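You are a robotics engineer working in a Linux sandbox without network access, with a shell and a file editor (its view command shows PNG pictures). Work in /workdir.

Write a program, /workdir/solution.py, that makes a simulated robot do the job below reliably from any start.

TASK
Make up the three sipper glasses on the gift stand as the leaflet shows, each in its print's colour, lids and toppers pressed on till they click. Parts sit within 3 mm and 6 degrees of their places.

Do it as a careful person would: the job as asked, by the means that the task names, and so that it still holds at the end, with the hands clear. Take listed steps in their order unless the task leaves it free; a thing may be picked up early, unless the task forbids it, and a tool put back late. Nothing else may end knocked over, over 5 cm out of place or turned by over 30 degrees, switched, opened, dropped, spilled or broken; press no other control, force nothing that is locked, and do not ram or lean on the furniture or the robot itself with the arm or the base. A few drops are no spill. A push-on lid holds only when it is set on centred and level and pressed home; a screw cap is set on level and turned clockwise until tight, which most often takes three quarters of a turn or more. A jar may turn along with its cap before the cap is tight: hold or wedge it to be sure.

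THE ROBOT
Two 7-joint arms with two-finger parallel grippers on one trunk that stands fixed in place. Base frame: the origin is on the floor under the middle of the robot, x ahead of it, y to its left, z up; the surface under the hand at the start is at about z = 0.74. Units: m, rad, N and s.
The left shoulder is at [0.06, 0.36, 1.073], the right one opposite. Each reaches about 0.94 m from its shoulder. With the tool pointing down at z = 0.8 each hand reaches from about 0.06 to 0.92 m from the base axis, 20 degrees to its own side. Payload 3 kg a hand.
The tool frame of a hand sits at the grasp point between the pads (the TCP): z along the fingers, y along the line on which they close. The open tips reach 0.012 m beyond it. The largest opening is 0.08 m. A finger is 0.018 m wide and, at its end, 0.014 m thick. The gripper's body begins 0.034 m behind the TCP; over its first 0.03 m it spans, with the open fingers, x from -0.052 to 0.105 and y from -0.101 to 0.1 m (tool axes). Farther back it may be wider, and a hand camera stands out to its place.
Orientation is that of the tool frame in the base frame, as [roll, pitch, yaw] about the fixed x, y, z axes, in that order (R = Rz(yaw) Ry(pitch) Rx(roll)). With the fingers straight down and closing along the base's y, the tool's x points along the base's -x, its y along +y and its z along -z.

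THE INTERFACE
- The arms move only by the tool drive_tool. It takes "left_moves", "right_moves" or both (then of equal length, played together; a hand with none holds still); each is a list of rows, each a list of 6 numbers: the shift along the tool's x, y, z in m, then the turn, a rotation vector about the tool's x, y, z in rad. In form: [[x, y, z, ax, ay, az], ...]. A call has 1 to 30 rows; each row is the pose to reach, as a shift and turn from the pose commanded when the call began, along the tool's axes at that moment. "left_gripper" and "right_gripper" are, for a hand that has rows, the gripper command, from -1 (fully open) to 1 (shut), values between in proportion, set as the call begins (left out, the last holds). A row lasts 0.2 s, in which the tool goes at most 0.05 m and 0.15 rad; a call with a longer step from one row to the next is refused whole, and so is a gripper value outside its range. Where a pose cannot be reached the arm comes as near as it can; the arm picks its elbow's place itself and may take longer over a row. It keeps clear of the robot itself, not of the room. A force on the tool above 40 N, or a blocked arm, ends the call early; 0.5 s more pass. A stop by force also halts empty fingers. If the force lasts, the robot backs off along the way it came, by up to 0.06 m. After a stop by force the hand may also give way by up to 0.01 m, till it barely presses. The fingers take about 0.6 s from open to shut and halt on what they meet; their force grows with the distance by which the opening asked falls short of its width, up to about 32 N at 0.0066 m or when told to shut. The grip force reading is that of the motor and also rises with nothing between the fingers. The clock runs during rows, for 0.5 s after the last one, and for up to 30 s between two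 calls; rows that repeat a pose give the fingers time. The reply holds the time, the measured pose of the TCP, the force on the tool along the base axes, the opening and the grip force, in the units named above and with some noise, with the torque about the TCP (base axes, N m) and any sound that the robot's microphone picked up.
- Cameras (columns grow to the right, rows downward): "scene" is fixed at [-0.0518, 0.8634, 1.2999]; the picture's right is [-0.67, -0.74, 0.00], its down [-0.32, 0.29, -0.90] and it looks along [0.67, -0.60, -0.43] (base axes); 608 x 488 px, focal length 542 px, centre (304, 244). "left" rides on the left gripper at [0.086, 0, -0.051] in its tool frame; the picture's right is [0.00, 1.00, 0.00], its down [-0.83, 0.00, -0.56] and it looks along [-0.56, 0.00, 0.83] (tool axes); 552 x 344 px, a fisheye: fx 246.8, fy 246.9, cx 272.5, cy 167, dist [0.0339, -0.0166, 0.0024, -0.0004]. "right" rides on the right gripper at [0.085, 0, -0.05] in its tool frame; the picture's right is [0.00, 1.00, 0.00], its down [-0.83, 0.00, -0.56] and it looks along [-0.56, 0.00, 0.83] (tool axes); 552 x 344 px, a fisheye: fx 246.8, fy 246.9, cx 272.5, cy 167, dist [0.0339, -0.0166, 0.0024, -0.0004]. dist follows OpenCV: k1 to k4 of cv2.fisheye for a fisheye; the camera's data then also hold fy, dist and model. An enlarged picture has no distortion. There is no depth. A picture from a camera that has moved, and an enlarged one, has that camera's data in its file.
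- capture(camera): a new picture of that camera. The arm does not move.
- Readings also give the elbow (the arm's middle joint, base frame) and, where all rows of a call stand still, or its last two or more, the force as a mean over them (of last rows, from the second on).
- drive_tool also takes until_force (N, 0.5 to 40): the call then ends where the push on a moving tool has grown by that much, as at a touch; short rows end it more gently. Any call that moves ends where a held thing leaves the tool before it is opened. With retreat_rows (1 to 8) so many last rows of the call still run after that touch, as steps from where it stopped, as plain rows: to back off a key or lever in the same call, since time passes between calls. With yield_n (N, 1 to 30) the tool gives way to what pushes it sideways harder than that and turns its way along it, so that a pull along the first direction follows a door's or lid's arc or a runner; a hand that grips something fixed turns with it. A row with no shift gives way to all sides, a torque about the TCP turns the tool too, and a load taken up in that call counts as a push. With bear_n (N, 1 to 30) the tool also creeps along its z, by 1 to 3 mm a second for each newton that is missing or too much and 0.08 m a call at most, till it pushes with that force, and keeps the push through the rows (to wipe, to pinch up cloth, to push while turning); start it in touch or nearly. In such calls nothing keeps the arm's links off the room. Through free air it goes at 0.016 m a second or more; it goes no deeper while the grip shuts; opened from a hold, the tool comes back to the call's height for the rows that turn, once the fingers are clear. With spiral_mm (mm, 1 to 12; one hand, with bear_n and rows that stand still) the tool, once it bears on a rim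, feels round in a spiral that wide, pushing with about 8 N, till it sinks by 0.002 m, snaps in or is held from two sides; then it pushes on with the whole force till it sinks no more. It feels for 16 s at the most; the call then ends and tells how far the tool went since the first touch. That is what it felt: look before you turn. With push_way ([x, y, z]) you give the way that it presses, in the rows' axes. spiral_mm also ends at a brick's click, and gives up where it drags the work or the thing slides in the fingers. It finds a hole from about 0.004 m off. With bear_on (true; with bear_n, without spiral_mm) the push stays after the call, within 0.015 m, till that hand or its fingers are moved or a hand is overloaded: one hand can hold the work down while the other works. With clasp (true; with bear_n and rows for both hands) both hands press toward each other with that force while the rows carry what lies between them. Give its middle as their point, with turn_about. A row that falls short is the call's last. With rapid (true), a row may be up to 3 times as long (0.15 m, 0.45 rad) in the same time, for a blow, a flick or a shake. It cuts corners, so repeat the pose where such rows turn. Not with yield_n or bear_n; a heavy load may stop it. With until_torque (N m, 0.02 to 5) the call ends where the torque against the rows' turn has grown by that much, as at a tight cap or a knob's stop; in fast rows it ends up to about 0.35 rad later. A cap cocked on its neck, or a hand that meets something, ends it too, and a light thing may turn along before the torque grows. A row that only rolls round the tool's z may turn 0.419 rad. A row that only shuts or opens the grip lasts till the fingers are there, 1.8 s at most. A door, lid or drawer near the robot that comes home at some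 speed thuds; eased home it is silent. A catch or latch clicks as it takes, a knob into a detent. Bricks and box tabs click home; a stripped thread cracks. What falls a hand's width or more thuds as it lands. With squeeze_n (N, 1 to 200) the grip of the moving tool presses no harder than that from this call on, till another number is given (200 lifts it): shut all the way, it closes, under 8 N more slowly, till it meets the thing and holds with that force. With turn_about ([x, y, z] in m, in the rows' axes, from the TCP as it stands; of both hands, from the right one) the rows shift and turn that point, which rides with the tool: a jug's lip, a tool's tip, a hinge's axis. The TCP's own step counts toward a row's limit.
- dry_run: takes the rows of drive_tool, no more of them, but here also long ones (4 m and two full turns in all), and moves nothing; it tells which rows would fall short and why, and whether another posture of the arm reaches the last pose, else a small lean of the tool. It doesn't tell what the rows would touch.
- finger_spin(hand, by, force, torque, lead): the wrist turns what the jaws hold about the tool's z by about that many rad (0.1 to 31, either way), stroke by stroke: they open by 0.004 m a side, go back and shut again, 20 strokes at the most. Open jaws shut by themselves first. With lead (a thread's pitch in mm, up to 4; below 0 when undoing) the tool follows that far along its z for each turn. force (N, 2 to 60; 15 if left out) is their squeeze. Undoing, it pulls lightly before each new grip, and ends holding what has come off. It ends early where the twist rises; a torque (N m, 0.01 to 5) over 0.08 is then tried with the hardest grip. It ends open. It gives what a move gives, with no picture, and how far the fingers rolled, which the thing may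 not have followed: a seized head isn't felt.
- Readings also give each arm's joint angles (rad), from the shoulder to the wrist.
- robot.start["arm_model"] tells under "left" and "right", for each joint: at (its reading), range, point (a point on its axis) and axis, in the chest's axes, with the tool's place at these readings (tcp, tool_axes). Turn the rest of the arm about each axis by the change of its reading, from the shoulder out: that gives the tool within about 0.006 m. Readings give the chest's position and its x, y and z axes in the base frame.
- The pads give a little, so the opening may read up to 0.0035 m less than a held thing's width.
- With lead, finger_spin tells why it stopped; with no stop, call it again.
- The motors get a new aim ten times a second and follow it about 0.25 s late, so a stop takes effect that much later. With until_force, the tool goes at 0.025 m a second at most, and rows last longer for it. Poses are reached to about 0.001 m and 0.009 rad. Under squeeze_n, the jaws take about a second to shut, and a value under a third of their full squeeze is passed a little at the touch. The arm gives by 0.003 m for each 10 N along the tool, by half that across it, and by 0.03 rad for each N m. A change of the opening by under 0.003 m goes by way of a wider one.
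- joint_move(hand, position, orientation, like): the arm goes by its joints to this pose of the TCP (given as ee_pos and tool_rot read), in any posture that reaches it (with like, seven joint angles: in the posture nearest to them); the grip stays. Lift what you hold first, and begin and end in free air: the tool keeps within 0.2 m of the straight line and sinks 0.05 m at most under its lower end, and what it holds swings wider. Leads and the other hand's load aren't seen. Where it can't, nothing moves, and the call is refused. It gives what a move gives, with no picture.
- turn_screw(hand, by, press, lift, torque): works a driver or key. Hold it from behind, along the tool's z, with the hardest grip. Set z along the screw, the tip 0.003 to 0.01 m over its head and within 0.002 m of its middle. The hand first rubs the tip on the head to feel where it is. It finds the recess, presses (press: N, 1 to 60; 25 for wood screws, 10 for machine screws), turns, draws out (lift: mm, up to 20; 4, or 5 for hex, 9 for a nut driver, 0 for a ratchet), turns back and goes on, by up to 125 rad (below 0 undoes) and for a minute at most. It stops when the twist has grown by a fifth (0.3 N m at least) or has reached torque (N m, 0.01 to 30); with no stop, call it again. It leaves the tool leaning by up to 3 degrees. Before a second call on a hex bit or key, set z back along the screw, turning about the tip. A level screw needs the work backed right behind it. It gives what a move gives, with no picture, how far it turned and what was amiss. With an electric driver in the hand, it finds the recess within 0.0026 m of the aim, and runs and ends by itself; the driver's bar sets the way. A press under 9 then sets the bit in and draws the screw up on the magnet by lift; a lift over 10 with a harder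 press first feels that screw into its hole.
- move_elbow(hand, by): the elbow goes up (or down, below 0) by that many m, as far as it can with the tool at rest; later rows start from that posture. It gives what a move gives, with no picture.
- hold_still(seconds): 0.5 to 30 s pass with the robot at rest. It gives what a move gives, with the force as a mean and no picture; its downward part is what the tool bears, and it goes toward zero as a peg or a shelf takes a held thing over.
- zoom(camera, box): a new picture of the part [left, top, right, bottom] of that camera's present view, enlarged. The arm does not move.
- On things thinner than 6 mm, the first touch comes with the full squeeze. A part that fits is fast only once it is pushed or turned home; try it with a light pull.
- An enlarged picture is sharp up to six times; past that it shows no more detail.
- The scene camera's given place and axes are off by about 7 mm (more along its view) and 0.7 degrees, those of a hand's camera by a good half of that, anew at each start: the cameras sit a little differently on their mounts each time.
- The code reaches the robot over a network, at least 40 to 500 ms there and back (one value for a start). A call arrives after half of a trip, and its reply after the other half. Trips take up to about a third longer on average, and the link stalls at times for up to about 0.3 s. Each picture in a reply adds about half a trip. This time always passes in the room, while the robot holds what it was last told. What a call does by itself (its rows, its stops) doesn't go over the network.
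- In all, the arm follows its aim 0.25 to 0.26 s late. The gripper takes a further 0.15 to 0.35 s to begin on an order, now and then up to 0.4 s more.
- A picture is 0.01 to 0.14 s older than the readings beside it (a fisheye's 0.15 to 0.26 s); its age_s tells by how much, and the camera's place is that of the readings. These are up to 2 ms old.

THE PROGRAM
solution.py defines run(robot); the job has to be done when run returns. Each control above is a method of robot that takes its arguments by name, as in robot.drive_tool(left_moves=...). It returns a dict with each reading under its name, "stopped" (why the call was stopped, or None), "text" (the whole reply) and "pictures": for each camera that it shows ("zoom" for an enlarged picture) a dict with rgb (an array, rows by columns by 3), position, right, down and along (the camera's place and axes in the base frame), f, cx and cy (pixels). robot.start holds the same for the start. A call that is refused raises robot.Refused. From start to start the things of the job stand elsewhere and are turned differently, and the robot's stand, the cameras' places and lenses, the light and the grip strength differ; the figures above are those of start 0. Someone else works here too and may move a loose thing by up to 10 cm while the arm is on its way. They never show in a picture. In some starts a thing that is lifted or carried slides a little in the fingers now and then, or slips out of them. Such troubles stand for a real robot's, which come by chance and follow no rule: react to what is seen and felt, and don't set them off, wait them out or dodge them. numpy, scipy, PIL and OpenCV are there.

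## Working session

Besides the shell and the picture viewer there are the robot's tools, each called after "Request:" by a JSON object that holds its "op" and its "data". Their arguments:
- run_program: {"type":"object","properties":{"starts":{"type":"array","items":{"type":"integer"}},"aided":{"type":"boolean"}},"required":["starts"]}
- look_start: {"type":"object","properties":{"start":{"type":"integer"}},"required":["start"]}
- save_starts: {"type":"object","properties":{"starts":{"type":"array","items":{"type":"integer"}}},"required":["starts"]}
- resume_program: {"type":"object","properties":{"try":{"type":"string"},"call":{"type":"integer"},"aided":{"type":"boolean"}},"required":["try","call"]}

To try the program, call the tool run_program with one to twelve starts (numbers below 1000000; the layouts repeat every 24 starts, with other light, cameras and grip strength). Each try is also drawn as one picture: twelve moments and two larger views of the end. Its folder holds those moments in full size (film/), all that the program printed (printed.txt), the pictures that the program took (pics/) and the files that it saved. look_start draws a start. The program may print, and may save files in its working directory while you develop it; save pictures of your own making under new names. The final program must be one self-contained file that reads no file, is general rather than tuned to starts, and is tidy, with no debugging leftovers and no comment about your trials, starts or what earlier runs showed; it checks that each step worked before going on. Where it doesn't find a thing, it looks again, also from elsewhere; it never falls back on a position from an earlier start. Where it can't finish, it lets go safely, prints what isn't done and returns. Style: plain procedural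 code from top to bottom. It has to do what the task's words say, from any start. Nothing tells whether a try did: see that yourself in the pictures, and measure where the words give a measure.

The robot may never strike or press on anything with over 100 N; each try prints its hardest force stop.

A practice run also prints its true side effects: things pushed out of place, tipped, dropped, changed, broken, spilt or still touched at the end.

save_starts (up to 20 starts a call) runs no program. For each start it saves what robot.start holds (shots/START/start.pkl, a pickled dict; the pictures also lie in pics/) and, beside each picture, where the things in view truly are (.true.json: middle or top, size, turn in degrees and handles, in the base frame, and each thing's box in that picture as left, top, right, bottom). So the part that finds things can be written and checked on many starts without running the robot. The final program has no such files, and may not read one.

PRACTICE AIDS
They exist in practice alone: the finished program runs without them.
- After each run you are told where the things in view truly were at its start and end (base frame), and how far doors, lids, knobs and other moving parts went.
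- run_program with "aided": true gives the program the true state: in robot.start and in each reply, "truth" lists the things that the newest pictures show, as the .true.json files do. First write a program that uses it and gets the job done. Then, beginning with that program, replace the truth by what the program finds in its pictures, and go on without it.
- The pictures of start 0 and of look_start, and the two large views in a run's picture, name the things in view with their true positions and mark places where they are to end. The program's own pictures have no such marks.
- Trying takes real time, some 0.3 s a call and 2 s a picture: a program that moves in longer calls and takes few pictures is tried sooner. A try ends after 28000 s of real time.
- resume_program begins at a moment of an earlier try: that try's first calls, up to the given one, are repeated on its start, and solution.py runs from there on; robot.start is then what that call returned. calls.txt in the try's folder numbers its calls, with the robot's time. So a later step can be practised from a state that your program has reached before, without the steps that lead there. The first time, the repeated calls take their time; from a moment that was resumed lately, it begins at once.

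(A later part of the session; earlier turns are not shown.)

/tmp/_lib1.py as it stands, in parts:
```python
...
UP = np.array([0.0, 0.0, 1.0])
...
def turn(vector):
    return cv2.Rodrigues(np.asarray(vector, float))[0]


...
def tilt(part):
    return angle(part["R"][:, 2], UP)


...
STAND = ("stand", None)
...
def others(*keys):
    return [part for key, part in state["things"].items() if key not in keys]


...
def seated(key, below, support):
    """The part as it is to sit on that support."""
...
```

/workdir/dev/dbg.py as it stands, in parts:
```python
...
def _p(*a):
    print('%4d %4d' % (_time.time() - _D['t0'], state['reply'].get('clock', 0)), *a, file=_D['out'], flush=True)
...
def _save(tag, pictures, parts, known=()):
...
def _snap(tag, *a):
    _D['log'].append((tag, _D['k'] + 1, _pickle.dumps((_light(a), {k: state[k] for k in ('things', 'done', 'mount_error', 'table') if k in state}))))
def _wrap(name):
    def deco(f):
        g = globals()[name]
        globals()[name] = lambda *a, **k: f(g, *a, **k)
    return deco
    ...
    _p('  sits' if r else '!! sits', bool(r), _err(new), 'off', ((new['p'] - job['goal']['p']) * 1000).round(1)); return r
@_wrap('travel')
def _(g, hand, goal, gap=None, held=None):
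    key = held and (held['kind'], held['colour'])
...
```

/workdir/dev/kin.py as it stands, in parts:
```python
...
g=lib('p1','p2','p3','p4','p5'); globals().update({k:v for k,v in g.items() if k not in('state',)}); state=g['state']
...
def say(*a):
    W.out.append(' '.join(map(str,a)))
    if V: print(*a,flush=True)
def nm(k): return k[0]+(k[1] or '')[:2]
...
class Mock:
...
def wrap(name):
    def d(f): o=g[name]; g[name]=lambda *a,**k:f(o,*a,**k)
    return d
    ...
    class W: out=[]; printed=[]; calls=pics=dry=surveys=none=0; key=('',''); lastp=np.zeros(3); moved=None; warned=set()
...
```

```bash
cd /workdir
./mk; python3 dev/lint.py; cat dev/kin.py
```

```text
1796 solution.py
unused {'run'}
unused local park {None}
unused local find_stand {'row'}
long [] lines 1796
"""kinematic mock with stubbed vision: ./py dev/kin.py SEED0 N [scatter=0/1] [faults=0..] [layout] [v]"""
from rp import *
import traceback
RUNS={0:'016_start0',1:'019_start1',2:'016_start26',3:'016_start3',4:'016_start28',5:'019_start5',6:'016_start6',7:'019_start7',8:'019_start8',9:'019_start9',10:'016_start10',11:'016_start11',**{k:'023_start%d'%k for k in range(12,20)}}
RUNS.update({k:'024_start%d'%k for k in range(20,24)})
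g=lib('p1','p2','p3','p4','p5'); globals().update({k:v for k,v in g.items() if k not in('state',)}); state=g['state']
START=pickle.load(open('/workdir/shots/0/start.pkl','rb'))
def load(s):
    f='/tmp/lay%d.pkl'%s
    if not os.path.exists(f):
        d=pickle.load(open(f'/workdir/runs/{RUNS[s]}/log.pkl','rb')); st=pickle.loads([e for e in d['log'] if e[0]=='pick'][0][2])[1]
        pickle.dump((st['things'],st['table'],d['state']['leaflet'],d['state']['mats']),open(f,'wb'))
    return pickle.load(open(f,'rb'))
class Refused(Exception): pass
def say(*a):
    W.out.append(' '.join(map(str,a)))
    if V: print(*a,flush=True)
def nm(k): return k[0]+(k[1] or '')[:2]
def settle(key,p,R):
    lean=tilt(dict(R=R)); opts={'straw':[90],'glass':[0,90,180],'topper':[0,72,180],'lid':[0,90,180],'boot':[0,90,180]}[key[0]]
    lean2=min(opts,key=lambda o:abs(o-lean)+(12*(o in(72,90)) if key[0] in('lid','boot','topper') else 0)-(15*(o==72)*(lean>80)))
    R=turn(unit(shortest_turn(UP,R[:,2]))*np.radians(lean2-lean))@R
    t=thing(*key,p,R); t['p'][2]=ground(t['p'])+drop(key[0],R); return t
def scatter(key,around,spread,leans,gap=.004,box=None):
    pts=np.vstack([state['leaflet']]+[surface(v) for k,v in W.T.items() if k!=key]); tree=KDTree(pts[:,:2])
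    for i in range(3000):
        p=np.r_[around[:2]+rng.normal(0,1,2)*spread*(1+i/100),0] if box is None else np.r_[rng.uniform(*box),0]
        R=turn(UP*rng.uniform(0,6.3))@turn([0,np.radians(rng.choice(leans)),0])@turn(UP*rng.uniform(0,6.3))
        t=thing(*key,p,R); t['p'][2]=ground(surface(t)).max()+drop(key[0],R)
        side=.36*(1 if key[0] in('boot','glass') else -1)
        if box is not None and not(np.hypot(p[0]-.06,p[1]-side)<.88 and p[0]<state['leaflet'][:,0].min()+.07): continue
        if tree.query(surface(t)[:,:2])[0].min()>gap and on_table(t['p'],.035): return t
    raise RuntimeError('no place')
def seat_for(key,part):
    for name,sup in W.T.items():
        if name[0]==SEATS[key[0]] or name[0]=='holder' and key[0]=='straw':
            s=seated(key,name,sup)
            if np.linalg.norm((s['p']-part['p'])[:2])<.012 and tilt(part)<10: return s
class Mock:
    Refused=Refused
    def __init__(s): s.start=START; s.pose={h:(np.array(START[h+'_ee_pos']),Rotation.from_euler('xyz',START[h+'_tool_rot']).as_matrix()) for h in HANDS}; s.gap=dict.fromkeys(HANDS,.08); s.held=dict.fromkeys(HANDS); s.slip=None
    def reply(s,stopped=None,heard=''):
        r=dict(stopped=stopped,heard=heard)
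        for h in HANDS:
            p,R=s.pose[h]; r.update({h+'_ee_pos':p,h+'_tool_rot':Rotation.from_matrix(R).as_euler('xyz'),h+'_finger_gap':s.gap[h],h+'_gripper_force':30,h+'_elbow':shoulder(h)+[0,0,.3]})
        return r
    def dry_run(s,**k): W.dry+=1; return ''
    def move_elbow(s,**k): return s.reply()
    def joint_move(s,hand,position,orientation,like): s.pose[hand]=(np.array(position),Rotation.from_euler('xyz',orientation).as_matrix()); return s.reply()
    def drive_tool(s,until_force=None,**k):
        h='left' if 'left_moves' in k else 'right'; rows=np.array(k[h+'_moves']); p0,R0=s.pose[h]; W.calls+=1
        if not 1<=len(rows)<=30: raise Refused('rows')
        prev=np.zeros(6)
        for r in rows:
            if np.linalg.norm(r[:3]-prev[:3])>.05 or np.linalg.norm(turn_vector(turn(prev[3:]).T@turn(r[3:])))>.15: raise Refused('step %s'%(r-prev))
            prev=r
        if h+'_gripper' in k:
            want=(1-k[h+'_gripper'])*.04
            if s.held[h] and want>s.gap[h]+.002:
                key=s.held[h][0]; t=W.T[key]; seat=seat_for(key,t); low=t['p'][2]-drop(key[0],t['R'])-ground(t['p'])
                if seat and abs(seat['p'][2]-t['p'][2])<.004: W.T[key]=dict(thing(*key,seat['p'],seat['R']),on=seat['on'])
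                else:
                    W.T[key]=settle(key,t['p'],t['R'])
                    if low>.008+.006*(key[0]=='straw'): say('!dropped',nm(key),round(low,3))
                s.held[h]=None
            if not s.held[h]:
                if want<.001<s.gap[h]:
                    for key in ORDER:
                        q=(surface(W.T[key])-p0)@R0; m=(abs(q[:,0])<.012)&(abs(q[:,2]-.003)<.012)&(abs(q[:,1])<s.gap[h]/2+.001)
                        if m.sum()>1 and np.ptp(q[m,1])>.6*GRIPS[key[0]][2]:
                            t=in_hand(s.pose[h],W.T[key]); t.pop('on',0); t['p'][1]=0; t['p']+=rng.normal(0,.0007,3)*[1,0,1]; t['R']=turn([0,rng.normal(0,.012),0])@turn(shortest_turn(t['R'][:,2],t['R'][:,2]*[1,0,1]))@t['R']
                            s.held[h]=(key,t); want=GRIPS[key[0]][2]-.001; s.slip=rng.integers(6,19) if rng.random()<FAULTS*.05 else None
                s.gap[h]=want
        for r in rows:
            P=(p0+R0@r[:3],R0@turn(r[3:])); step=np.linalg.norm(P[0]-s.pose[h][0])+.1*np.linalg.norm(turn_vector(P[1].T@s.pose[h][1])); s.pose[h]=P
            if stretch(h,*P)>.722: W.warn('!far',nm(W.key),h,round(stretch(h,*P),3))
            mine=s.held[h] and s.held[h][0]
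            if step>.003:
                for key,t in W.T.items():
                    if key!=mine and key[0]!='stand' and np.linalg.norm(t['p']-P[0])<.3:
                        d=box_distances(P,hand_boxes(s.gap[h]),surface(t))
                        if d.min()<.0002:
                            if until_force and key==W.moved: return s.reply('force')
                            W.warn('!hit',nm(key),'box',d.argmin(),'while',nm(W.key))
                        if mine and not until_force and np.linalg.norm(t['p']-W.T[mine]['p'])<.13 and not(key[0] in('holder',SEATS[mine[0]]) and np.linalg.norm((t['p']-W.T[mine]['p'])[:2])<.006) and KDTree(surface(t)).query(surface(carried(P,s.held[h][1])),distance_upper_bound=.002)[0].min()<.002: W.warn('!touch',nm(key),'with',nm(mine))
                if h=='right':
                    F=forearm_axes(h,*P)
                    if P[1][:,2]@F[:,2]>.3: W.warn('!outward',nm(W.key),round(P[1][:,2]@F[:,2],2))
            if until_force and hand_corners(P,s.gap[h])[:6,:,2].min()<ground(P[0])+.0005: return s.reply('force')
            if mine:
                t=W.T[mine]=carried(P,s.held[h][1])
                if until_force:
                    seat=seat_for(mine,t)
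                    if seat:
                        mouth=seat['p'][2]+DEPTHS[seat['on'][0]]
                        if t['p'][2]<mouth<t['p'][2]+.0036 and rng.random()<.06+.08*FAULTS: return s.reply('force')
                        if t['p'][2]<seat['p'][2]+.001: return s.reply('force','snap'*(mine[0] in CLICKING))
                    elif t['p'][2]-drop(mine[0],t['R'])<ground(t['p'])+.001: return s.reply('force')
                elif s.slip is not None and step>.01:
                    s.slip-=1
                    if s.slip<0:
                        s.slip=None
                        if rng.random()<.4:
                            s.held[h][1]['R']=turn([0,rng.normal(0,.15),0])@s.held[h][1]['R']; s.held[h][1]['p']+=rng.normal(0,.002,3)*[1,0,1]; say('slide',nm(mine))
                        else:
                            W.T[mine]=t=scatter(mine,t['p'],.03,{'straw':[90],'glass':[0,0,90,90,90],'topper':[0,0,180,72,162,18],'lid':[0,0,180],'boot':[0,0,0,180,90]}[mine[0]])
                            s.held[h]=None; s.gap[h]=0; say('slip',nm(mine),t['p'].round(2)[:2],int(tilt(t))); return s.reply('left the tool')
        return s.reply()
def true(part):
    c=[t for k,t in W.T.items() if k[0]==part['kind'] and (k[0] in('glass','holder','stand') or k[1]==part['colour'])]
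    t=min(c,key=lambda t:np.linalg.norm(t['p']-part['p'])); return t
def seen(part,reach):
    t=true(part)
    if np.linalg.norm(t['p']-part['p'])>reach or rng.random()<.004*FAULTS: return dict(part,score=.1)
    return dict(part,p=t['p']+rng.normal(0,.0002,3),R=t['R'],score=.7)
def noisy(t,colour): return dict(thing(t['kind'],colour,t['p']+rng.normal(0,.001,3),turn(rng.normal(0,.01,3))@t['R']),score=.6)
def find_(pics,kind,colour,known,prop=None):
    return [noisy(t,colour) for k,t in W.T.items() if k[0]==kind and colour in(None,k[1]) and not any(o['kind']==kind and np.linalg.norm(o['p']-t['p'])<.02 for o in known) and rng.random()>.01*FAULTS and (len(pics)>2 or np.linalg.norm((t['p']-pics[-1]['pose'][0])[:2])<.07)]
def zoom_(hand,*a): W.pics+=1; return dict(hand=hand,pose=measured(hand),gap=finger_gap(hand))
g.update(zoom=zoom_,zoom_on=zoom_,develop=lambda p:p,measure_mounts=lambda:False,find_table=lambda p:W.table,find_leaflet=lambda p:W.leaflet,find_mats=lambda *a:W.mats,
  find_stand=lambda p:dict(W.T[STAND]),find=find_,views_of=lambda p,q:p,blanked=lambda p,m:p,cover=lambda *a:0,
  best_match=lambda pics,gs,sh,*a,**k:seen(gs[0],np.linalg.norm(sh,axis=1).max()+.004),track=lambda pics,part,ss,*a:seen(part,np.linalg.norm(ss[-1][1],axis=1).max()+.02),
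  either_way_up=lambda pics,part,*a:seen(part,.012),fit=lambda pics,part,*a,**k:seen(part,.003),print_marks=lambda v,gl:np.array([200.*(c==true(gl)['colour']) for c in COLOURS]),print=lambda *a:W.printed.append(a))
def wrap(name):
    def d(f): o=g[name]; g[name]=lambda *a,**k:f(o,*a,**k)
    return d
def desc(h,P): return '%s%d/%d'%(h[0],np.degrees(wrist_turn(h,*P)),angle(P[1][:,2],-UP)*np.sign(P[1][2,0]))
@wrap('approach')
def _(o,key,early):
    W.key=key; t0=time.process_time()
    if rng.random()<.03*FAULTS and key[0]!='straw' and 'on' not in W.T[key]:
        t=W.T[key]; W.T[key]=t=scatter(key,t['p'],.045,[90*round(tilt(t)/90)],.01); say('moved',nm(key),t['p'].round(2)[:2]); W.moved=key
    job=o(key,early); fin=job and job['goal'].get('on')==home(key)['on']; t=W.T[key]
    if not fin or tilt(t)>45 or V: say(nm(key)+'*'*early,'t%d'%tilt(t),(desc(job['hand'],job['pose'])+'>'+desc(job['hand'],job['put'])[1:]+('' if fin else ' R%d%s'%(tilt(job['goal']),'h'*('on' in job['goal'])))) if job else 'NONE%s'%t['p'][:2].round(2),'%ds'%(time.process_time()-t0) if time.process_time()-t0>8 else '')
    W.none=W.none+1 if not job and np.linalg.norm(t['p']-W.lastp)<.001 else 0; W.lastp=t['p']
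    if W.none>1 and not early: raise StopIteration
    return job
@wrap('put_aside')
def _(o,job):
    if holds(job): say('!aside',nm(job['key']))
    o(job)
@wrap('grip')
def _(o,job):
    r=o(job)
    if not r: say('!nogrip',nm(job['key']))
    return r
@wrap('survey')
def _(o,shift): W.surveys+=1; return o(shift)
a=sys.argv[1:]+[None]*6; SCAT=int(a[2] or 0); FAULTS=float(a[3] or 0); V=a[5]
if __name__=='__main__':
  good=0
  for seed in range(int(a[0]),int(a[0])+int(a[1])):
    rng=np.random.default_rng(seed); lay=int(a[4]) if a[4] not in(None,'-') else sorted(RUNS)[seed%len(RUNS)]
    class W: out=[]; printed=[]; calls=pics=dry=surveys=none=0; key=('',''); lastp=np.zeros(3); moved=None; warned=set()
    def warn(*x):
        if x[:2] not in W.warned: W.warned.add(x[:2]); say(*x)
    W.warn=warn
    T,W.table,W.leaflet,W.mats=load(lay); W.T={k:thing(v['kind'],v['colour'],v['p'],v['R']) for k,v in T.items()}
    state.update(table=W.table,leaflet=W.leaflet,mats=W.mats,things=W.T)
    if SCAT:
        loose=[k for k in ORDER if k[0]!='straw']; near,far,right,left=W.table
        for k in loose: del W.T[k]
        for k in loose:
            box=([near+.03,right+.55],[near+.48,left-.035]) if k[0] in('boot','glass') else ([near+.03,right+.16],[near+.48,right+.72])
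            W.T[k]=scatter(k,None,0,{'glass':[0]*7+[90],'topper':[0]*20+[72,180]}.get(k[0],[0]),.015,box)
    t0=time.process_time(); err=''
    try: run(Mock())
    except StopIteration: pass
    except Exception: err=traceback.format_exc()[-600:]
    ok=len(state['done'])==15 and all('on' in W.T[k] and W.T[k]['on'][0]==SEATS[k[0]] for k in ORDER); good+=ok
    bad=not ok or any('!' in o for o in W.out)
    if bad or not(SCAT or FAULTS): print('ok  ' if ok else 'FAIL',seed,'L%d'%lay,'%ds'%(time.process_time()-t0),'sv%d'%W.surveys,'|'.join(o.strip() for o in W.out if not ok or not(SCAT or FAULTS) or o[0]=='!' or o.startswith('slide'))[-420:],[p for p in W.printed if 'refused' in p[0]] or '',err,flush=True)
  print('good',good,'of',a[1])
```

```bash
cd /workdir && python3 - <<'E'
s=open('dev/kin.py').read()
s=s.replace("@wrap('survey')\n",'''@wrap('measure_topper')
def _(o,hand,key,R):
    W.n[key]=W.n.get(key,0)+1
    if W.n[key]==1:
        a=rng.uniform(0,6.3); u=np.array([np.cos(a),np.sin(a),0]); t=W.T[key]
        W.T[key]=dict(t,p=t['p']+.0035*u,R=turn(np.cross(UP,u)*.04)@t['R'])
    W.views=0; r=o(hand,key,R)
    if r is None: say('!unseen',nm(key),hand,W.n[key])
    elif W.n[key]>2: say('!again',nm(key),hand,W.n[key])
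    return r
@wrap('centre_topper')
def _(o,hand,key):
    r=o(hand,key)
    if not r: say('!uncentred',nm(key))
    return r
@wrap('survey')
''').replace("class W: out=[];","class W: n={}; out=[];")
open('dev/kin.py','w').write(s)
s=open('dev/dbg.py').read()
s=s.replace("@_wrap('travel')\n",'''@_wrap('measure_topper')
def _(g, hand, key, R):
    got = []; t0 = globals()['track']
    def spy(pictures, *a):
        got.append((pictures, t0(pictures, *a))); return got[-1][1]
    globals()['track'] = spy
    try: r = g(hand, key, R)
    finally: globals()['track'] = t0
    if got:
        (pics, stand), (_, top) = got; off = top['p'] - seated(('boot', key[1]), STAND, stand)['mouth']; _snap('topper', pics, stand, top)
        _p('!  TOP' if r else '!! TOP', key[1], hand, (off * 1000).round(1), '%.1f' % (1000 * np.hypot(*off[:2])), 'tilt %.1f sc %d/%d' % (tilt(top), 100 * top['score'], 100 * stand['score']), _save('top', pics, [stand, top], others(STAND, key)))
    else: _p('!! TOP no views', key)
    return r
@_wrap('travel')
''',1)
open('dev/dbg.py','w').write(s)
E
(./py dev/kin.py 0 12 > /tmp/k0.txt 2>&1 &) ; ./py dev/kin.py 12 12 > /tmp/k1.txt 2>&1; sleep 20; cut -c1-260 /tmp/k0.txt /tmp/k1.txt
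```

```text
ok   0 L0 14s sv1 topperpi t70 l47/-23>-9/29 R19  
ok   1 L1 13s sv1 topperpu* t1 l-6/-21>6/-19 R0|topperpi t2 r-12/-18>-17/-19 R0  
ok   2 L2 12s sv1   
ok   3 L3 14s sv1 lidye t0 r-22/0>-13/0 R0|strawye t0 r-16/0>-14/0 R0h|topperpi t1 r-72/1>-22/0 R0  
ok   4 L4 13s sv1   
ok   5 L5 17s sv1 glasspu t90 l-4/22>44/9 R90|glasspu t90 l40/41>-126/-50|topperye t88 r-156/-21>-41/50 R19  
ok   6 L6 16s sv1 lidpu t0 l17/30>29/29 R0  
ok   7 L7 14s sv1 glassye t89 l-70/43>76/-50|topperpi t3 r-10/-19>7/-19 R0|topperye t0 r-3/0>-22/0 R0  
ok   8 L8 14s sv1 topperye* t0 l-158/20>-70/19 R0|bootpu t1 l-196/38>24/40 R0  
ok   9 L9 18s sv1 glasspu t90 l59/10>36/0 R90|glasspu t90 l36/30>-125/-59|glassye t90 l68/0>35/0 R90|glassye t90 r37/35>-107/-59  
ok   10 L10 16s sv1 topperpu t179 l-67/39>82/-29 R110|topperpu t72 l-98/-21>83/30 R19  
ok   11 L11 13s sv1   
good 12 of 12
ok   12 L12 18s sv1 glasspi t90 l69/0>29/0 R90|glasspi t90 l29/50>0/-39|strawpu* t0 r-98/-50>81/40 R90|strawpu t90 l-13/40>-54/-49|topperpi t1 l-111/28>-84/29 R0  
ok   13 L13 13s sv1 glasspi t90 r-115/40>-93/-49  
ok   14 L14 14s sv1 glasspi t90 l-113/0>-151/0 R90|glasspi t89 l23/35>-127/-59  
ok   15 L15 16s sv1 strawpu* t0 r-117/-50>-45/40 R90|strawpu t90 r-45/40>79/-49  
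ok   16 L16 12s sv1   
ok   17 L17 16s sv1 glasspu t90 l81/0>40/0 R90|glasspu t90 l40/40>-91/-49|lidpu t0 r-19/0>-22/0 R0  
ok   18 L18 13s sv1   
ok   19 L19 18s sv1 bootpu t163 l8/-7>51/55 R105|bootpu t90 l-127/20>-97/-29 R39|glasspi t90 l56/0>36/0 R90|glasspi t90 l31/35>63/-59|lidpu t0 r-61/0>13/0 R0  
ok   20 L20 12s sv1   
ok   21 L21 12s sv1 glasspu t90 r-120/40>2/-50  
ok   22 L22 13s sv1   
ok   23 L23 13s sv1   
good 12 of 12
```

```bash
cd /workdir && ls runs | tail -5 && pgrep -af "kin.py"; grep -n "def centre_topper" -A18 dev/p5.py; grep -c "measure_topper" dev/dbg.py; mkdir -p old/v29 && cp dev/p*.py dev/dbg.py old/v29/ && ./mk dbg
```

```text
029_start94
029_start95
031_start93
032_start93
033_start93
464:def centre_topper(hand, key):
465-    """Where the parts' play has added up, take the topper again and draw it upright. True once it is in its place."""
466-    ahead = heading(state["things"][key]["p"] - shoulder(hand))
467-    for yaw, limit in ((0, 0.002), (0.6, 0.002), (-0.6, 0.0025), (0, 0.003)):
468-        goal = measure_topper(hand, key, tool(ahead + yaw))
469-        if goal is None:
470-            continue
471-        topper = state["things"][key]
472-        if is_near((topper["p"], topper["R"]), (goal["p"], goal["R"]), limit, 4.5):
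473-            return True
474-        for job in list(moves(topper, [(0, goal)], [hand], obstacles(key)))[-1:]:
475-            if grip(job) and move(hand, [raised(next(put_poses(job["held"], goal)), 0.003)]):
476-                line_up(hand, job["held"]["p"], goal["p"])
477-            let_go(job)
478-    return False
479-
480-
481-def bring(key, early=False):
482-    """Take one part to its place, or if it is early for that, to a free spot. True when it is there."""
1
1969 solution.py
```

Request:
{"op": "run_program", "data": {"starts": [96,97,98,99,100,101,102,103,104,105,106,107]}}

```text
start 96: the program ran to its end; ended at 1351 s after 885 calls; force stops 0; side effects: none; picture: runs/034_start96/film.png
truly, at the start (base frame, m): gift stand middle [0.61, 0.184, 0.749], turned -92.0 degrees; purple glass boot middle [0.514, 0.532, 0.76], turned -149.0 degrees; sipper glass middle [0.633, 0.629, 0.783], turned 149.0 degrees; purple straw middle [0.732, -0.156, 0.815], turned 3.0 degrees; pink glass boot middle [0.876, 0.575, 0.751], turned -132.0 degrees; sipper glass middle [0.666, 0.5, 0.792], turned -128.0 degrees; pink straw middle [0.553, -0.165, 0.815], turned 3.0 degrees; yellow glass boot middle [0.463, 0.351, 0.757], turned -117.0 degrees; sipper glass middle [0.743, 0.273, 0.783], turned -153.0 degrees; yellow straw middle [0.642, -0.161, 0.815], turned 3.0 degrees; purple sipper lid middle [0.439, 0.024, 0.749], turned 77.0 degrees; purple straw topper middle [0.559, 0.016, 0.758], turned 54.0 degrees; pink sipper lid middle [0.512, 0.107, 0.749], turned 73.0 degrees; pink straw topper middle [0.497, -0.142, 0.752], turned 45.0 degrees; yellow sipper lid middle [0.693, -0.255, 0.749], turned 171.0 degrees; yellow straw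 topper middle [0.516, -0.185, 0.758], turned 111.0 degrees
truly, at the end (base frame, m): gift stand middle [0.609, 0.185, 0.749], turned -92.0 degrees; purple glass boot middle [0.613, 0.267, 0.763], turned -159.0 degrees; sipper glass middle [0.613, 0.268, 0.798], turned 148.0 degrees; purple straw middle [0.613, 0.268, 0.826], turned 17.0 degrees; pink glass boot middle [0.609, 0.184, 0.763], turned -149.0 degrees; sipper glass middle [0.609, 0.184, 0.798], turned -174.0 degrees; pink straw middle [0.609, 0.185, 0.826], turned 28.0 degrees; yellow glass boot middle [0.607, 0.102, 0.763], turned -79.0 degrees; sipper glass middle [0.607, 0.102, 0.798], turned 175.0 degrees; yellow straw middle [0.607, 0.101, 0.826], turned 14.0 degrees; purple sipper lid middle [0.613, 0.268, 0.843], turned 154.0 degrees; purple straw topper middle [0.613, 0.268, 0.891], turned -33.0 degrees; pink sipper lid middle [0.609, 0.184, 0.843], turned 28.0 degrees; pink straw topper middle [0.609, 0.185, 0.891], turned 29.0 degrees; yellow sipper lid middle [0.607, 0.102, 0.843], turned 157.0 degrees; yellow straw topper middle [0.607, 0.101, 0.891], turned 89.0 degrees

start 97: the program ran to its end; ended at 1134 s after 658 calls; force stops 0; side effects: none; picture: runs/034_start97/film.png
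truly, at the start (base frame, m): gift stand middle [0.705, 0.213, 0.749], turned -94.0 degrees; purple glass boot middle [0.715, 0.387, 0.758], turned 95.0 degrees; sipper glass middle [0.805, 0.278, 0.783], turned 76.0 degrees; purple straw middle [0.786, -0.175, 0.815], turned 0.0 degrees; pink glass boot middle [0.652, 0.511, 0.76], turned -79.0 degrees; sipper glass middle [0.565, 0.309, 0.783], turned 173.0 degrees; pink straw middle [0.606, -0.175, 0.815], turned 0.0 degrees; yellow glass boot middle [0.575, 0.107, 0.751], turned 2.0 degrees; sipper glass middle [0.597, 0.626, 0.783], turned -12.0 degrees; yellow straw middle [0.696, -0.175, 0.815], turned 0.0 degrees; purple sipper lid middle [0.659, -0.02, 0.758], turned -112.0 degrees; purple straw topper middle [0.867, 0.101, 0.749], turned 155.0 degrees; pink sipper lid middle [0.577, -0.262, 0.749], turned -122.0 degrees; pink straw topper middle [0.845, -0.087, 0.749], turned -28.0 degrees; yellow sipper lid middle [0.751, -0.263, 0.749], turned -42.0 degrees; yellow straw topper middle [0.535, -0.008, 0.749], turned -55.0 degrees
truly, at the end (base frame, m): gift stand middle [0.705, 0.212, 0.749], turned -94.0 degrees; purple glass boot middle [0.71, 0.294, 0.763], turned 165.0 degrees; sipper glass middle [0.709, 0.293, 0.798], turned 72.0 degrees; purple straw middle [0.709, 0.294, 0.826], turned -94.0 degrees; pink glass boot middle [0.706, 0.212, 0.763], turned -67.0 degrees; sipper glass middle [0.705, 0.212, 0.798], turned 139.0 degrees; pink straw middle [0.705, 0.211, 0.826], turned 27.0 degrees; yellow glass boot middle [0.7, 0.131, 0.763], turned 11.0 degrees; sipper glass middle [0.7, 0.131, 0.798], turned -91.0 degrees; yellow straw middle [0.699, 0.131, 0.826], turned 10.0 degrees; purple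 sipper lid middle [0.709, 0.293, 0.843], turned -103.0 degrees; purple straw topper middle [0.709, 0.293, 0.891], turned 145.0 degrees; pink sipper lid middle [0.705, 0.212, 0.843], turned 180.0 degrees; pink straw topper middle [0.705, 0.211, 0.891], turned 27.0 degrees; yellow sipper lid middle [0.7, 0.131, 0.843], turned -76.0 degrees; yellow straw topper middle [0.699, 0.131, 0.891], turned -34.0 degrees

start 98: the program ran to its end; ended at 1200 s after 685 calls; force stops 0; side effects: none; picture: runs/034_start98/film.png
truly, at the start (base frame, m): gift stand middle [0.716, 0.192, 0.749], turned -5.0 degrees; purple glass boot middle [0.802, 0.611, 0.751], turned 83.0 degrees; sipper glass middle [0.581, 0.626, 0.783], turned -78.0 degrees; purple straw middle [0.786, -0.175, 0.815], turned 0.0 degrees; pink glass boot middle [0.818, 0.326, 0.751], turned 105.0 degrees; sipper glass middle [0.7, 0.497, 0.792], turned -172.0 degrees; pink straw middle [0.606, -0.175, 0.815], turned 0.0 degrees; yellow glass boot middle [0.83, 0.451, 0.76], turned 82.0 degrees; sipper glass middle [0.53, 0.348, 0.783], turned 72.0 degrees; yellow straw middle [0.696, -0.175, 0.815], turned 0.0 degrees; purple sipper lid middle [0.733, -0.347, 0.749], turned 24.0 degrees; purple straw topper middle [0.856, -0.226, 0.749], turned 68.0 degrees; pink sipper lid middle [0.532, 0.202, 0.749], turned -147.0 degrees; pink straw topper middle [0.844, -0.099, 0.749], turned -24.0 degrees; yellow sipper lid middle [0.772, 0.016, 0.756], turned 117.0 degrees; yellow straw topper middle [0.556, -0.233, 0.749], turned -84.0 degrees
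truly, at the end (base frame, m): gift stand middle [0.716, 0.192, 0.749], turned -5.0 degrees; purple glass boot middle [0.634, 0.2, 0.763], turned 48.0 degrees; sipper glass middle [0.634, 0.201, 0.798], turned -112.0 degrees; purple straw middle [0.635, 0.201, 0.826], turned 23.0 degrees; pink glass boot middle [0.716, 0.192, 0.763], turned 84.0 degrees; sipper glass middle [0.717, 0.193, 0.798], turned 152.0 degrees; pink straw middle [0.716, 0.193, 0.826], turned 42.0 degrees; yellow glass boot middle [0.797, 0.184, 0.763], turned 31.0 degrees; sipper glass middle [0.797, 0.184, 0.798], turned 68.0 degrees; yellow straw middle [0.797, 0.185, 0.826], turned 46.0 degrees; purple sipper lid middle [0.634, 0.201, 0.843], turned 53.0 degrees; purple straw topper middle [0.635, 0.201, 0.891], turned 112.0 degrees; pink sipper lid middle [0.717, 0.193, 0.843], turned -166.0 degrees; pink straw topper middle [0.716, 0.193, 0.891], turned 55.0 degrees; yellow sipper lid middle [0.797, 0.184, 0.843], turned 134.0 degrees; yellow straw topper middle [0.797, 0.185, 0.891], turned -5.0 degrees

start 99: the program ran to its end; ended at 1094 s after 642 calls; force stops 0; side effects: none; picture: runs/034_start99/film.png
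truly, at the start (base frame, m): gift stand middle [0.785, 0.153, 0.749], turned 104.0 degrees; purple glass boot middle [0.584, 0.44, 0.755], turned 174.0 degrees; sipper glass middle [0.745, 0.471, 0.792], turned -30.0 degrees; purple straw middle [0.836, -0.225, 0.815], turned 0.0 degrees; pink glass boot middle [0.839, 0.435, 0.76], turned 35.0 degrees; sipper glass middle [0.647, 0.559, 0.783], turned 4.0 degrees; pink straw middle [0.656, -0.225, 0.815], turned 0.0 degrees; yellow glass boot middle [0.63, 0.306, 0.758], turned 171.0 degrees; sipper glass middle [0.828, 0.576, 0.783], turned 29.0 degrees; yellow straw middle [0.746, -0.225, 0.815], turned 0.0 degrees; purple sipper lid middle [0.621, 0.08, 0.749], turned -77.0 degrees; purple straw topper middle [0.586, -0.186, 0.749], turned -101.0 degrees; pink sipper lid middle [0.661, -0.083, 0.758], turned 32.0 degrees; pink straw topper middle [0.683, -0.32, 0.749], turned 17.0 degrees; yellow sipper lid middle [0.795, -0.36, 0.749], turned -167.0 degrees; yellow straw topper middle [0.688, -0.017, 0.749], turned 83.0 degrees
truly, at the end (base frame, m): gift stand middle [0.785, 0.153, 0.749], turned 104.0 degrees; purple glass boot middle [0.806, 0.073, 0.763], turned 2.0 degrees; sipper glass middle [0.806, 0.073, 0.798], turned -45.0 degrees; purple straw middle [0.806, 0.073, 0.826], turned 0.0 degrees; pink glass boot middle [0.784, 0.153, 0.763], turned 65.0 degrees; sipper glass middle [0.785, 0.152, 0.798], turned -41.0 degrees; pink straw middle [0.785, 0.152, 0.826], turned 15.0 degrees; yellow glass boot middle [0.764, 0.232, 0.763], turned -125.0 degrees; sipper glass middle [0.764, 0.232, 0.798], turned -2.0 degrees; yellow straw middle [0.763, 0.232, 0.826], turned 28.0 degrees; purple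 sipper lid middle [0.806, 0.073, 0.843], turned -47.0 degrees; purple straw topper middle [0.806, 0.073, 0.891], turned -75.0 degrees; pink sipper lid middle [0.785, 0.152, 0.843], turned 52.0 degrees; pink straw topper middle [0.785, 0.152, 0.891], turned 45.0 degrees; yellow sipper lid middle [0.764, 0.232, 0.843], turned -119.0 degrees; yellow straw topper middle [0.763, 0.232, 0.891], turned 164.0 degrees

start 100: the program ran to its end; ended at 1043 s after 603 calls; force stops 0; side effects: none; picture: runs/034_start100/film.png
truly, at the start (base frame, m): gift stand middle [0.614, 0.17, 0.749], turned 104.0 degrees; purple glass boot middle [0.761, 0.606, 0.751], turned -147.0 degrees; sipper glass middle [0.689, 0.474, 0.792], turned -113.0 degrees; purple straw middle [0.686, -0.175, 0.815], turned 0.0 degrees; pink glass boot middle [0.748, 0.22, 0.751], turned -30.0 degrees; sipper glass middle [0.541, 0.63, 0.783], turned 150.0 degrees; pink straw middle [0.506, -0.175, 0.815], turned 0.0 degrees; yellow glass boot middle [0.631, 0.355, 0.758], turned -174.0 degrees; sipper glass middle [0.535, 0.545, 0.792], turned 176.0 degrees; yellow straw middle [0.596, -0.175, 0.815], turned 0.0 degrees; purple sipper lid middle [0.594, -0.065, 0.758], turned 124.0 degrees; purple straw topper middle [0.441, 0.27, 0.749], turned 172.0 degrees; pink sipper lid middle [0.582, -0.277, 0.749], turned -161.0 degrees; pink straw topper middle [0.47, 0.155, 0.749], turned 5.0 degrees; yellow sipper lid middle [0.779, -0.302, 0.749], turned 177.0 degrees; yellow straw topper middle [0.466, -0.19, 0.758], turned 117.0 degrees
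truly, at the end (base frame, m): gift stand middle [0.613, 0.17, 0.749], turned 104.0 degrees; purple glass boot middle [0.633, 0.091, 0.763], turned 167.0 degrees; sipper glass middle [0.633, 0.091, 0.798], turned -144.0 degrees; purple straw middle [0.632, 0.091, 0.826], turned 12.0 degrees; pink glass boot middle [0.613, 0.17, 0.763], turned -31.0 degrees; sipper glass middle [0.613, 0.169, 0.798], turned 59.0 degrees; pink straw middle [0.612, 0.17, 0.826], turned 30.0 degrees; yellow glass boot middle [0.592, 0.25, 0.763], turned -110.0 degrees; sipper glass middle [0.592, 0.249, 0.798], turned 130.0 degrees; yellow straw middle [0.592, 0.249, 0.826], turned 44.0 degrees; purple sipper lid middle [0.633, 0.091, 0.843], turned 114.0 degrees; purple straw topper middle [0.632, 0.091, 0.891], turned 164.0 degrees; pink sipper lid middle [0.613, 0.169, 0.843], turned -165.0 degrees; pink straw topper middle [0.613, 0.17, 0.891], turned -16.0 degrees; yellow sipper lid middle [0.592, 0.249, 0.843], turned -157.0 degrees; yellow straw topper middle [0.594, 0.25, 0.891], turned 104.0 degrees

start 101: the program ran to its end; ended at 1176 s after 861 calls; force stops 0; side effects: none; picture: runs/034_start101/film.png
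truly, at the start (base frame, m): gift stand middle [0.4, 0.213, 0.749], turned 83.0 degrees; purple glass boot middle [0.565, 0.618, 0.758], turned 3.0 degrees; sipper glass middle [0.703, 0.494, 0.765], turned 95.0 degrees; purple straw middle [0.586, -0.175, 0.815], turned 0.0 degrees; pink glass boot middle [0.513, 0.122, 0.751], turned -74.0 degrees; sipper glass middle [0.428, 0.588, 0.792], turned -157.0 degrees; pink straw middle [0.406, -0.175, 0.815], turned 0.0 degrees; yellow glass boot middle [0.571, 0.298, 0.751], turned 95.0 degrees; sipper glass middle [0.693, 0.582, 0.783], turned -33.0 degrees; yellow straw middle [0.496, -0.175, 0.815], turned 0.0 degrees; purple sipper lid middle [0.624, 0.026, 0.754], turned -97.0 degrees; purple straw topper middle [0.645, -0.059, 0.749], turned -2.0 degrees; pink sipper lid middle [0.629, 0.123, 0.749], turned -92.0 degrees; pink straw topper middle [0.332, 0.005, 0.749], turned 90.0 degrees; yellow sipper lid middle [0.473, -0.334, 0.749], turned -9.0 degrees; yellow straw topper middle [0.645, -0.119, 0.753], turned -92.0 degrees
truly, at the end (base frame, m): gift stand middle [0.4, 0.213, 0.749], turned 83.0 degrees; purple glass boot middle [0.391, 0.131, 0.763], turned -1.0 degrees; sipper glass middle [0.391, 0.132, 0.798], turned -128.0 degrees; purple straw middle [0.391, 0.132, 0.826], turned 37.0 degrees; pink glass boot middle [0.4, 0.213, 0.763], turned -66.0 degrees; sipper glass middle [0.4, 0.213, 0.798], turned 122.0 degrees; pink straw middle [0.4, 0.214, 0.826], turned 40.0 degrees; yellow glass boot middle [0.41, 0.294, 0.763], turned 89.0 degrees; sipper glass middle [0.411, 0.293, 0.798], turned -100.0 degrees; yellow straw middle [0.41, 0.293, 0.826], turned 23.0 degrees; purple sipper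 lid middle [0.391, 0.132, 0.843], turned 174.0 degrees; purple straw topper middle [0.391, 0.132, 0.891], turned -37.0 degrees; pink sipper lid middle [0.4, 0.213, 0.843], turned -104.0 degrees; pink straw topper middle [0.4, 0.213, 0.891], turned 143.0 degrees; yellow sipper lid middle [0.411, 0.293, 0.843], turned 62.0 degrees; yellow straw topper middle [0.41, 0.293, 0.891], turned 82.0 degrees

start 102: the program ran to its end; ended at 1138 s after 755 calls; force stops 0; side effects: none; picture: runs/034_start102/film.png
truly, at the start (base frame, m): gift stand middle [0.622, 0.183, 0.749], turned 93.0 degrees; purple glass boot middle [0.598, 0.367, 0.759], turned 120.0 degrees; sipper glass middle [0.74, 0.507, 0.792], turned -101.0 degrees; purple straw middle [0.686, -0.175, 0.815], turned 0.0 degrees; pink glass boot middle [0.473, 0.516, 0.758], turned 52.0 degrees; sipper glass middle [0.461, 0.23, 0.783], turned -100.0 degrees; pink straw middle [0.506, -0.175, 0.815], turned 0.0 degrees; yellow glass boot middle [0.48, 0.421, 0.759], turned 96.0 degrees; sipper glass middle [0.653, 0.518, 0.792], turned -71.0 degrees; yellow straw middle [0.596, -0.175, 0.815], turned 0.0 degrees; purple sipper lid middle [0.719, 0.178, 0.749], turned -170.0 degrees; purple straw topper middle [0.626, -0.3, 0.749], turned -144.0 degrees; pink sipper lid middle [0.458, 0.031, 0.75], turned -24.0 degrees; pink straw topper middle [0.65, -0.113, 0.758], turned -134.0 degrees; yellow sipper lid middle [0.475, 0.119, 0.749], turned -70.0 degrees; yellow straw topper middle [0.727, -0.188, 0.758], turned -9.0 degrees
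truly, at the end (base frame, m): gift stand middle [0.622, 0.183, 0.749], turned 93.0 degrees; purple glass boot middle [0.626, 0.102, 0.763], turned 163.0 degrees; sipper glass middle [0.626, 0.103, 0.798], turned -128.0 degrees; purple straw middle [0.625, 0.102, 0.826], turned 16.0 degrees; pink glass boot middle [0.623, 0.183, 0.763], turned -18.0 degrees; sipper glass middle [0.623, 0.184, 0.798], turned -112.0 degrees; pink straw middle [0.623, 0.184, 0.826], turned 18.0 degrees; yellow glass boot middle [0.618, 0.265, 0.763], turned 41.0 degrees; sipper glass middle [0.618, 0.265, 0.798], turned -128.0 degrees; yellow straw middle [0.617, 0.265, 0.826], turned 33.0 degrees; purple sipper lid middle [0.626, 0.103, 0.843], turned 162.0 degrees; purple straw topper middle [0.625, 0.103, 0.891], turned -88.0 degrees; pink sipper lid middle [0.623, 0.184, 0.843], turned 19.0 degrees; pink straw topper middle [0.623, 0.184, 0.891], turned -88.0 degrees; yellow sipper lid middle [0.618, 0.265, 0.843], turned -51.0 degrees; yellow straw topper middle [0.617, 0.265, 0.891], turned 92.0 degrees

start 103: the program ran to its end; ended at 1267 s after 701 calls; force stops 0; side effects: none; picture: runs/034_start103/film.png
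truly, at the start (base frame, m): gift stand middle [0.817, 0.185, 0.749], turned -98.0 degrees; purple glass boot middle [0.904, 0.541, 0.751], turned 0.0 degrees; sipper glass middle [0.578, 0.608, 0.783], turned 174.0 degrees; purple straw middle [0.786, -0.175, 0.815], turned 0.0 degrees; pink glass boot middle [0.566, 0.249, 0.751], turned -7.0 degrees; sipper glass middle [0.617, 0.472, 0.792], turned -117.0 degrees; pink straw middle [0.606, -0.175, 0.815], turned 0.0 degrees; yellow glass boot middle [0.601, 0.349, 0.757], turned -77.0 degrees; sipper glass middle [0.702, 0.3, 0.765], turned 4.0 degrees; yellow straw middle [0.696, -0.175, 0.815], turned 0.0 degrees; purple sipper lid middle [0.55, -0.028, 0.755], turned -49.0 degrees; purple straw topper middle [0.612, -0.119, 0.758], turned -88.0 degrees; pink sipper lid middle [0.669, 0.005, 0.758], turned 122.0 degrees; pink straw topper middle [0.825, -0.062, 0.758], turned -147.0 degrees; yellow sipper lid middle [0.587, 0.077, 0.749], turned -174.0 degrees; yellow straw topper middle [0.68, -0.331, 0.749], turned 127.0 degrees
truly, at the end (base frame, m): gift stand middle [0.817, 0.185, 0.749], turned -98.0 degrees; purple glass boot middle [0.829, 0.267, 0.763], turned -69.0 degrees; sipper glass middle [0.828, 0.267, 0.798], turned 167.0 degrees; purple straw middle [0.828, 0.268, 0.826], turned 22.0 degrees; pink glass boot middle [0.816, 0.186, 0.763], turned -16.0 degrees; sipper glass middle [0.815, 0.186, 0.798], turned -170.0 degrees; pink straw middle [0.815, 0.185, 0.826], turned 22.0 degrees; yellow glass boot middle [0.804, 0.105, 0.763], turned -72.0 degrees; sipper glass middle [0.805, 0.105, 0.798], turned 139.0 degrees; yellow straw middle [0.805, 0.105, 0.826], turned 7.0 degrees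; purple sipper lid middle [0.828, 0.267, 0.843], turned -166.0 degrees; purple straw topper middle [0.828, 0.268, 0.891], turned -39.0 degrees; pink sipper lid middle [0.815, 0.186, 0.843], turned 140.0 degrees; pink straw topper middle [0.815, 0.185, 0.891], turned -158.0 degrees; yellow sipper lid middle [0.805, 0.105, 0.843], turned -171.0 degrees; yellow straw topper middle [0.805, 0.105, 0.891], turned -158.0 degrees

start 104: the program ran to its end; ended at 1518 s after 1101 calls; force stops 0; side effects: none; picture: runs/034_start104/film.png
truly, at the start (base frame, m): gift stand middle [0.723, 0.165, 0.749], turned -63.0 degrees; purple glass boot middle [0.94, 0.415, 0.751], turned 149.0 degrees; sipper glass middle [0.67, 0.34, 0.783], turned -91.0 degrees; purple straw middle [0.786, -0.175, 0.815], turned 0.0 degrees; pink glass boot middle [0.77, 0.562, 0.758], turned 164.0 degrees; sipper glass middle [0.512, 0.59, 0.783], turned -32.0 degrees; pink straw middle [0.606, -0.175, 0.815], turned 0.0 degrees; yellow glass boot middle [0.747, 0.391, 0.76], turned 111.0 degrees; sipper glass middle [0.584, 0.414, 0.792], turned -156.0 degrees; yellow straw middle [0.696, -0.175, 0.815], turned 0.0 degrees; purple sipper lid middle [0.713, -0.129, 0.758], turned 0.0 degrees; purple straw topper middle [0.586, 0.104, 0.749], turned -113.0 degrees; pink sipper lid middle [0.534, -0.048, 0.749], turned -5.0 degrees; pink straw topper middle [0.863, -0.065, 0.749], turned -20.0 degrees; yellow sipper lid middle [0.632, -0.255, 0.749], turned -58.0 degrees; yellow straw topper middle [0.851, 0.052, 0.749], turned -180.0 degrees
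truly, at the end (base frame, m): gift stand middle [0.723, 0.165, 0.749], turned -63.0 degrees; purple glass boot middle [0.686, 0.238, 0.763], turned -13.0 degrees; sipper glass middle [0.687, 0.238, 0.798], turned -94.0 degrees; purple straw middle [0.686, 0.237, 0.826], turned 13.0 degrees; pink glass boot middle [0.723, 0.164, 0.763], turned 121.0 degrees; sipper glass middle [0.722, 0.164, 0.798], turned -79.0 degrees; pink straw middle [0.722, 0.164, 0.826], turned 24.0 degrees; yellow glass boot middle [0.761, 0.092, 0.763], turned 2.0 degrees; sipper glass middle [0.761, 0.092, 0.798], turned 170.0 degrees; yellow straw middle [0.761, 0.091, 0.826], turned 12.0 degrees; purple sipper lid middle [0.687, 0.238, 0.843], turned 77.0 degrees; purple straw topper middle [0.686, 0.237, 0.891], turned -123.0 degrees; pink sipper lid middle [0.722, 0.164, 0.843], turned 6.0 degrees; pink straw topper middle [0.724, 0.166, 0.891], turned -3.0 degrees; yellow sipper lid middle [0.761, 0.092, 0.843], turned -102.0 degrees; yellow straw topper middle [0.761, 0.092, 0.891], turned -123.0 degrees

start 105: the program ran to its end; ended at 1404 s after 733 calls; force stops 0; side effects: none; picture: runs/034_start105/film.png
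truly, at the start (base frame, m): gift stand middle [0.616, 0.085, 0.749], turned -90.0 degrees; purple glass boot middle [0.745, 0.471, 0.756], turned -72.0 degrees; sipper glass middle [0.489, 0.528, 0.765], turned 174.0 degrees; purple straw middle [0.66, -0.313, 0.815], turned -1.0 degrees; pink glass boot middle [0.737, 0.202, 0.751], turned -117.0 degrees; sipper glass middle [0.436, 0.188, 0.783], turned 77.0 degrees; pink straw middle [0.48, -0.31, 0.815], turned -1.0 degrees; yellow glass boot middle [0.495, 0.064, 0.751], turned 114.0 degrees; sipper glass middle [0.588, 0.534, 0.765], turned 180.0 degrees; yellow straw middle [0.57, -0.312, 0.815], turned -1.0 degrees; purple sipper lid middle [0.518, 0.169, 0.749], turned -171.0 degrees; purple straw topper middle [0.599, -0.271, 0.758], turned -10.0 degrees; pink sipper lid middle [0.733, 0.105, 0.749], turned -44.0 degrees; pink straw topper middle [0.78, -0.271, 0.749], turned 67.0 degrees; yellow sipper lid middle [0.658, -0.129, 0.758], turned 147.0 degrees; yellow straw topper middle [0.471, -0.087, 0.749], turned 45.0 degrees
truly, at the end (base frame, m): gift stand middle [0.616, 0.085, 0.749], turned -90.0 degrees; purple glass boot middle [0.616, 0.167, 0.763], turned -145.0 degrees; sipper glass middle [0.616, 0.167, 0.798], turned -151.0 degrees; purple straw middle [0.616, 0.166, 0.826], turned 46.0 degrees; pink glass boot middle [0.616, 0.084, 0.763], turned -147.0 degrees; sipper glass middle [0.616, 0.084, 0.798], turned 63.0 degrees; pink straw middle [0.616, 0.084, 0.826], turned 32.0 degrees; yellow glass boot middle [0.616, 0.002, 0.763], turned 105.0 degrees; sipper glass middle [0.616, 0.002, 0.798], turned -93.0 degrees; yellow straw middle [0.615, 0.002, 0.826], turned 31.0 degrees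; purple sipper lid middle [0.616, 0.167, 0.843], turned 157.0 degrees; purple straw topper middle [0.616, 0.166, 0.891], turned -30.0 degrees; pink sipper lid middle [0.616, 0.084, 0.843], turned 80.0 degrees; pink straw topper middle [0.616, 0.084, 0.891], turned 90.0 degrees; yellow sipper lid middle [0.616, 0.002, 0.843], turned 149.0 degrees; yellow straw topper middle [0.615, 0.003, 0.891], turned 31.0 degrees

start 106: the program ran to its end; ended at 1211 s after 690 calls; force stops 0; side effects: none; picture: runs/034_start106/film.png
truly, at the start (base frame, m): gift stand middle [0.599, 0.18, 0.749], turned 117.0 degrees; purple glass boot middle [0.547, 0.381, 0.76], turned 103.0 degrees; sipper glass middle [0.629, 0.463, 0.792], turned 26.0 degrees; purple straw middle [0.797, -0.165, 0.815], turned 4.0 degrees; pink glass boot middle [0.852, 0.409, 0.751], turned 159.0 degrees; sipper glass middle [0.576, 0.579, 0.783], turned 7.0 degrees; pink straw middle [0.618, -0.176, 0.815], turned 4.0 degrees; yellow glass boot middle [0.757, 0.232, 0.751], turned -120.0 degrees; sipper glass middle [0.659, 0.594, 0.783], turned 96.0 degrees; yellow straw middle [0.708, -0.171, 0.815], turned 4.0 degrees; purple sipper lid middle [0.797, 0.1, 0.749], turned 77.0 degrees; purple straw topper middle [0.726, 0.066, 0.749], turned 118.0 degrees; pink sipper lid middle [0.776, -0.273, 0.749], turned 159.0 degrees; pink straw topper middle [0.803, 0.01, 0.758], turned 18.0 degrees; yellow sipper lid middle [0.591, -0.09, 0.758], turned 93.0 degrees; yellow straw topper middle [0.665, -0.312, 0.749], turned 18.0 degrees
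truly, at the end (base frame, m): gift stand middle [0.599, 0.18, 0.749], turned 117.0 degrees; purple glass boot middle [0.637, 0.108, 0.763], turned 69.0 degrees; sipper glass middle [0.637, 0.108, 0.798], turned -6.0 degrees; purple straw middle [0.637, 0.108, 0.826], turned 31.0 degrees; pink glass boot middle [0.599, 0.18, 0.763], turned 142.0 degrees; sipper glass middle [0.599, 0.181, 0.798], turned -40.0 degrees; pink straw middle [0.599, 0.18, 0.826], turned 29.0 degrees; yellow glass boot middle [0.561, 0.253, 0.763], turned -110.0 degrees; sipper glass middle [0.561, 0.253, 0.798], turned 64.0 degrees; yellow straw middle [0.56, 0.253, 0.826], turned 46.0 degrees; purple sipper lid middle [0.637, 0.108, 0.843], turned 77.0 degrees; purple straw topper middle [0.637, 0.108, 0.891], turned -123.0 degrees; pink sipper lid middle [0.599, 0.181, 0.843], turned 175.0 degrees; pink straw topper middle [0.599, 0.18, 0.891], turned -3.0 degrees; yellow sipper lid middle [0.561, 0.253, 0.843], turned 135.0 degrees; yellow straw topper middle [0.56, 0.253, 0.891], turned 57.0 degrees

start 107: the program ran to its end; ended at 982 s after 698 calls; force stops 0; side effects: none; picture: runs/034_start107/film.png
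truly, at the start (base frame, m): gift stand middle [0.511, 0.202, 0.749], turned 104.0 degrees; purple glass boot middle [0.379, 0.155, 0.751], turned 76.0 degrees; sipper glass middle [0.63, 0.249, 0.783], turned -81.0 degrees; purple straw middle [0.54, -0.172, 0.815], turned 0.0 degrees; pink glass boot middle [0.622, 0.403, 0.758], turned 149.0 degrees; sipper glass middle [0.374, 0.336, 0.783], turned -28.0 degrees; pink straw middle [0.36, -0.173, 0.815], turned 0.0 degrees; yellow glass boot middle [0.382, 0.068, 0.751], turned 160.0 degrees; sipper glass middle [0.793, 0.478, 0.783], turned -109.0 degrees; yellow straw middle [0.45, -0.172, 0.815], turned 0.0 degrees; purple sipper lid middle [0.388, 0.249, 0.749], turned -178.0 degrees; purple straw topper middle [0.548, -0.074, 0.758], turned 71.0 degrees; pink sipper lid middle [0.443, -0.288, 0.749], turned 173.0 degrees; pink straw topper middle [0.766, -0.111, 0.749], turned 178.0 degrees; yellow sipper lid middle [0.647, 0.142, 0.749], turned 12.0 degrees; yellow straw topper middle [0.644, -0.003, 0.749], turned 108.0 degrees
truly, at the end (base frame, m): gift stand middle [0.512, 0.202, 0.749], turned 104.0 degrees; purple glass boot middle [0.531, 0.121, 0.763], turned 89.0 degrees; sipper glass middle [0.53, 0.12, 0.798], turned -97.0 degrees; purple straw middle [0.53, 0.121, 0.826], turned 28.0 degrees; pink glass boot middle [0.511, 0.202, 0.763], turned 133.0 degrees; sipper glass middle [0.511, 0.202, 0.798], turned -44.0 degrees; pink straw middle [0.511, 0.202, 0.826], turned 43.0 degrees; yellow glass boot middle [0.493, 0.282, 0.763], turned 162.0 degrees; sipper glass middle [0.494, 0.281, 0.798], turned -139.0 degrees; yellow straw middle [0.494, 0.281, 0.826], turned 45.0 degrees;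 purple sipper lid middle [0.53, 0.12, 0.843], turned 167.0 degrees; purple straw topper middle [0.53, 0.12, 0.891], turned 104.0 degrees; pink sipper lid middle [0.511, 0.202, 0.843], turned -145.0 degrees; pink straw topper middle [0.512, 0.202, 0.891], turned 163.0 degrees; yellow sipper lid middle [0.494, 0.281, 0.843], turned 2.0 degrees; yellow straw topper middle [0.494, 0.281, 0.891], turned 103.0 degrees
```

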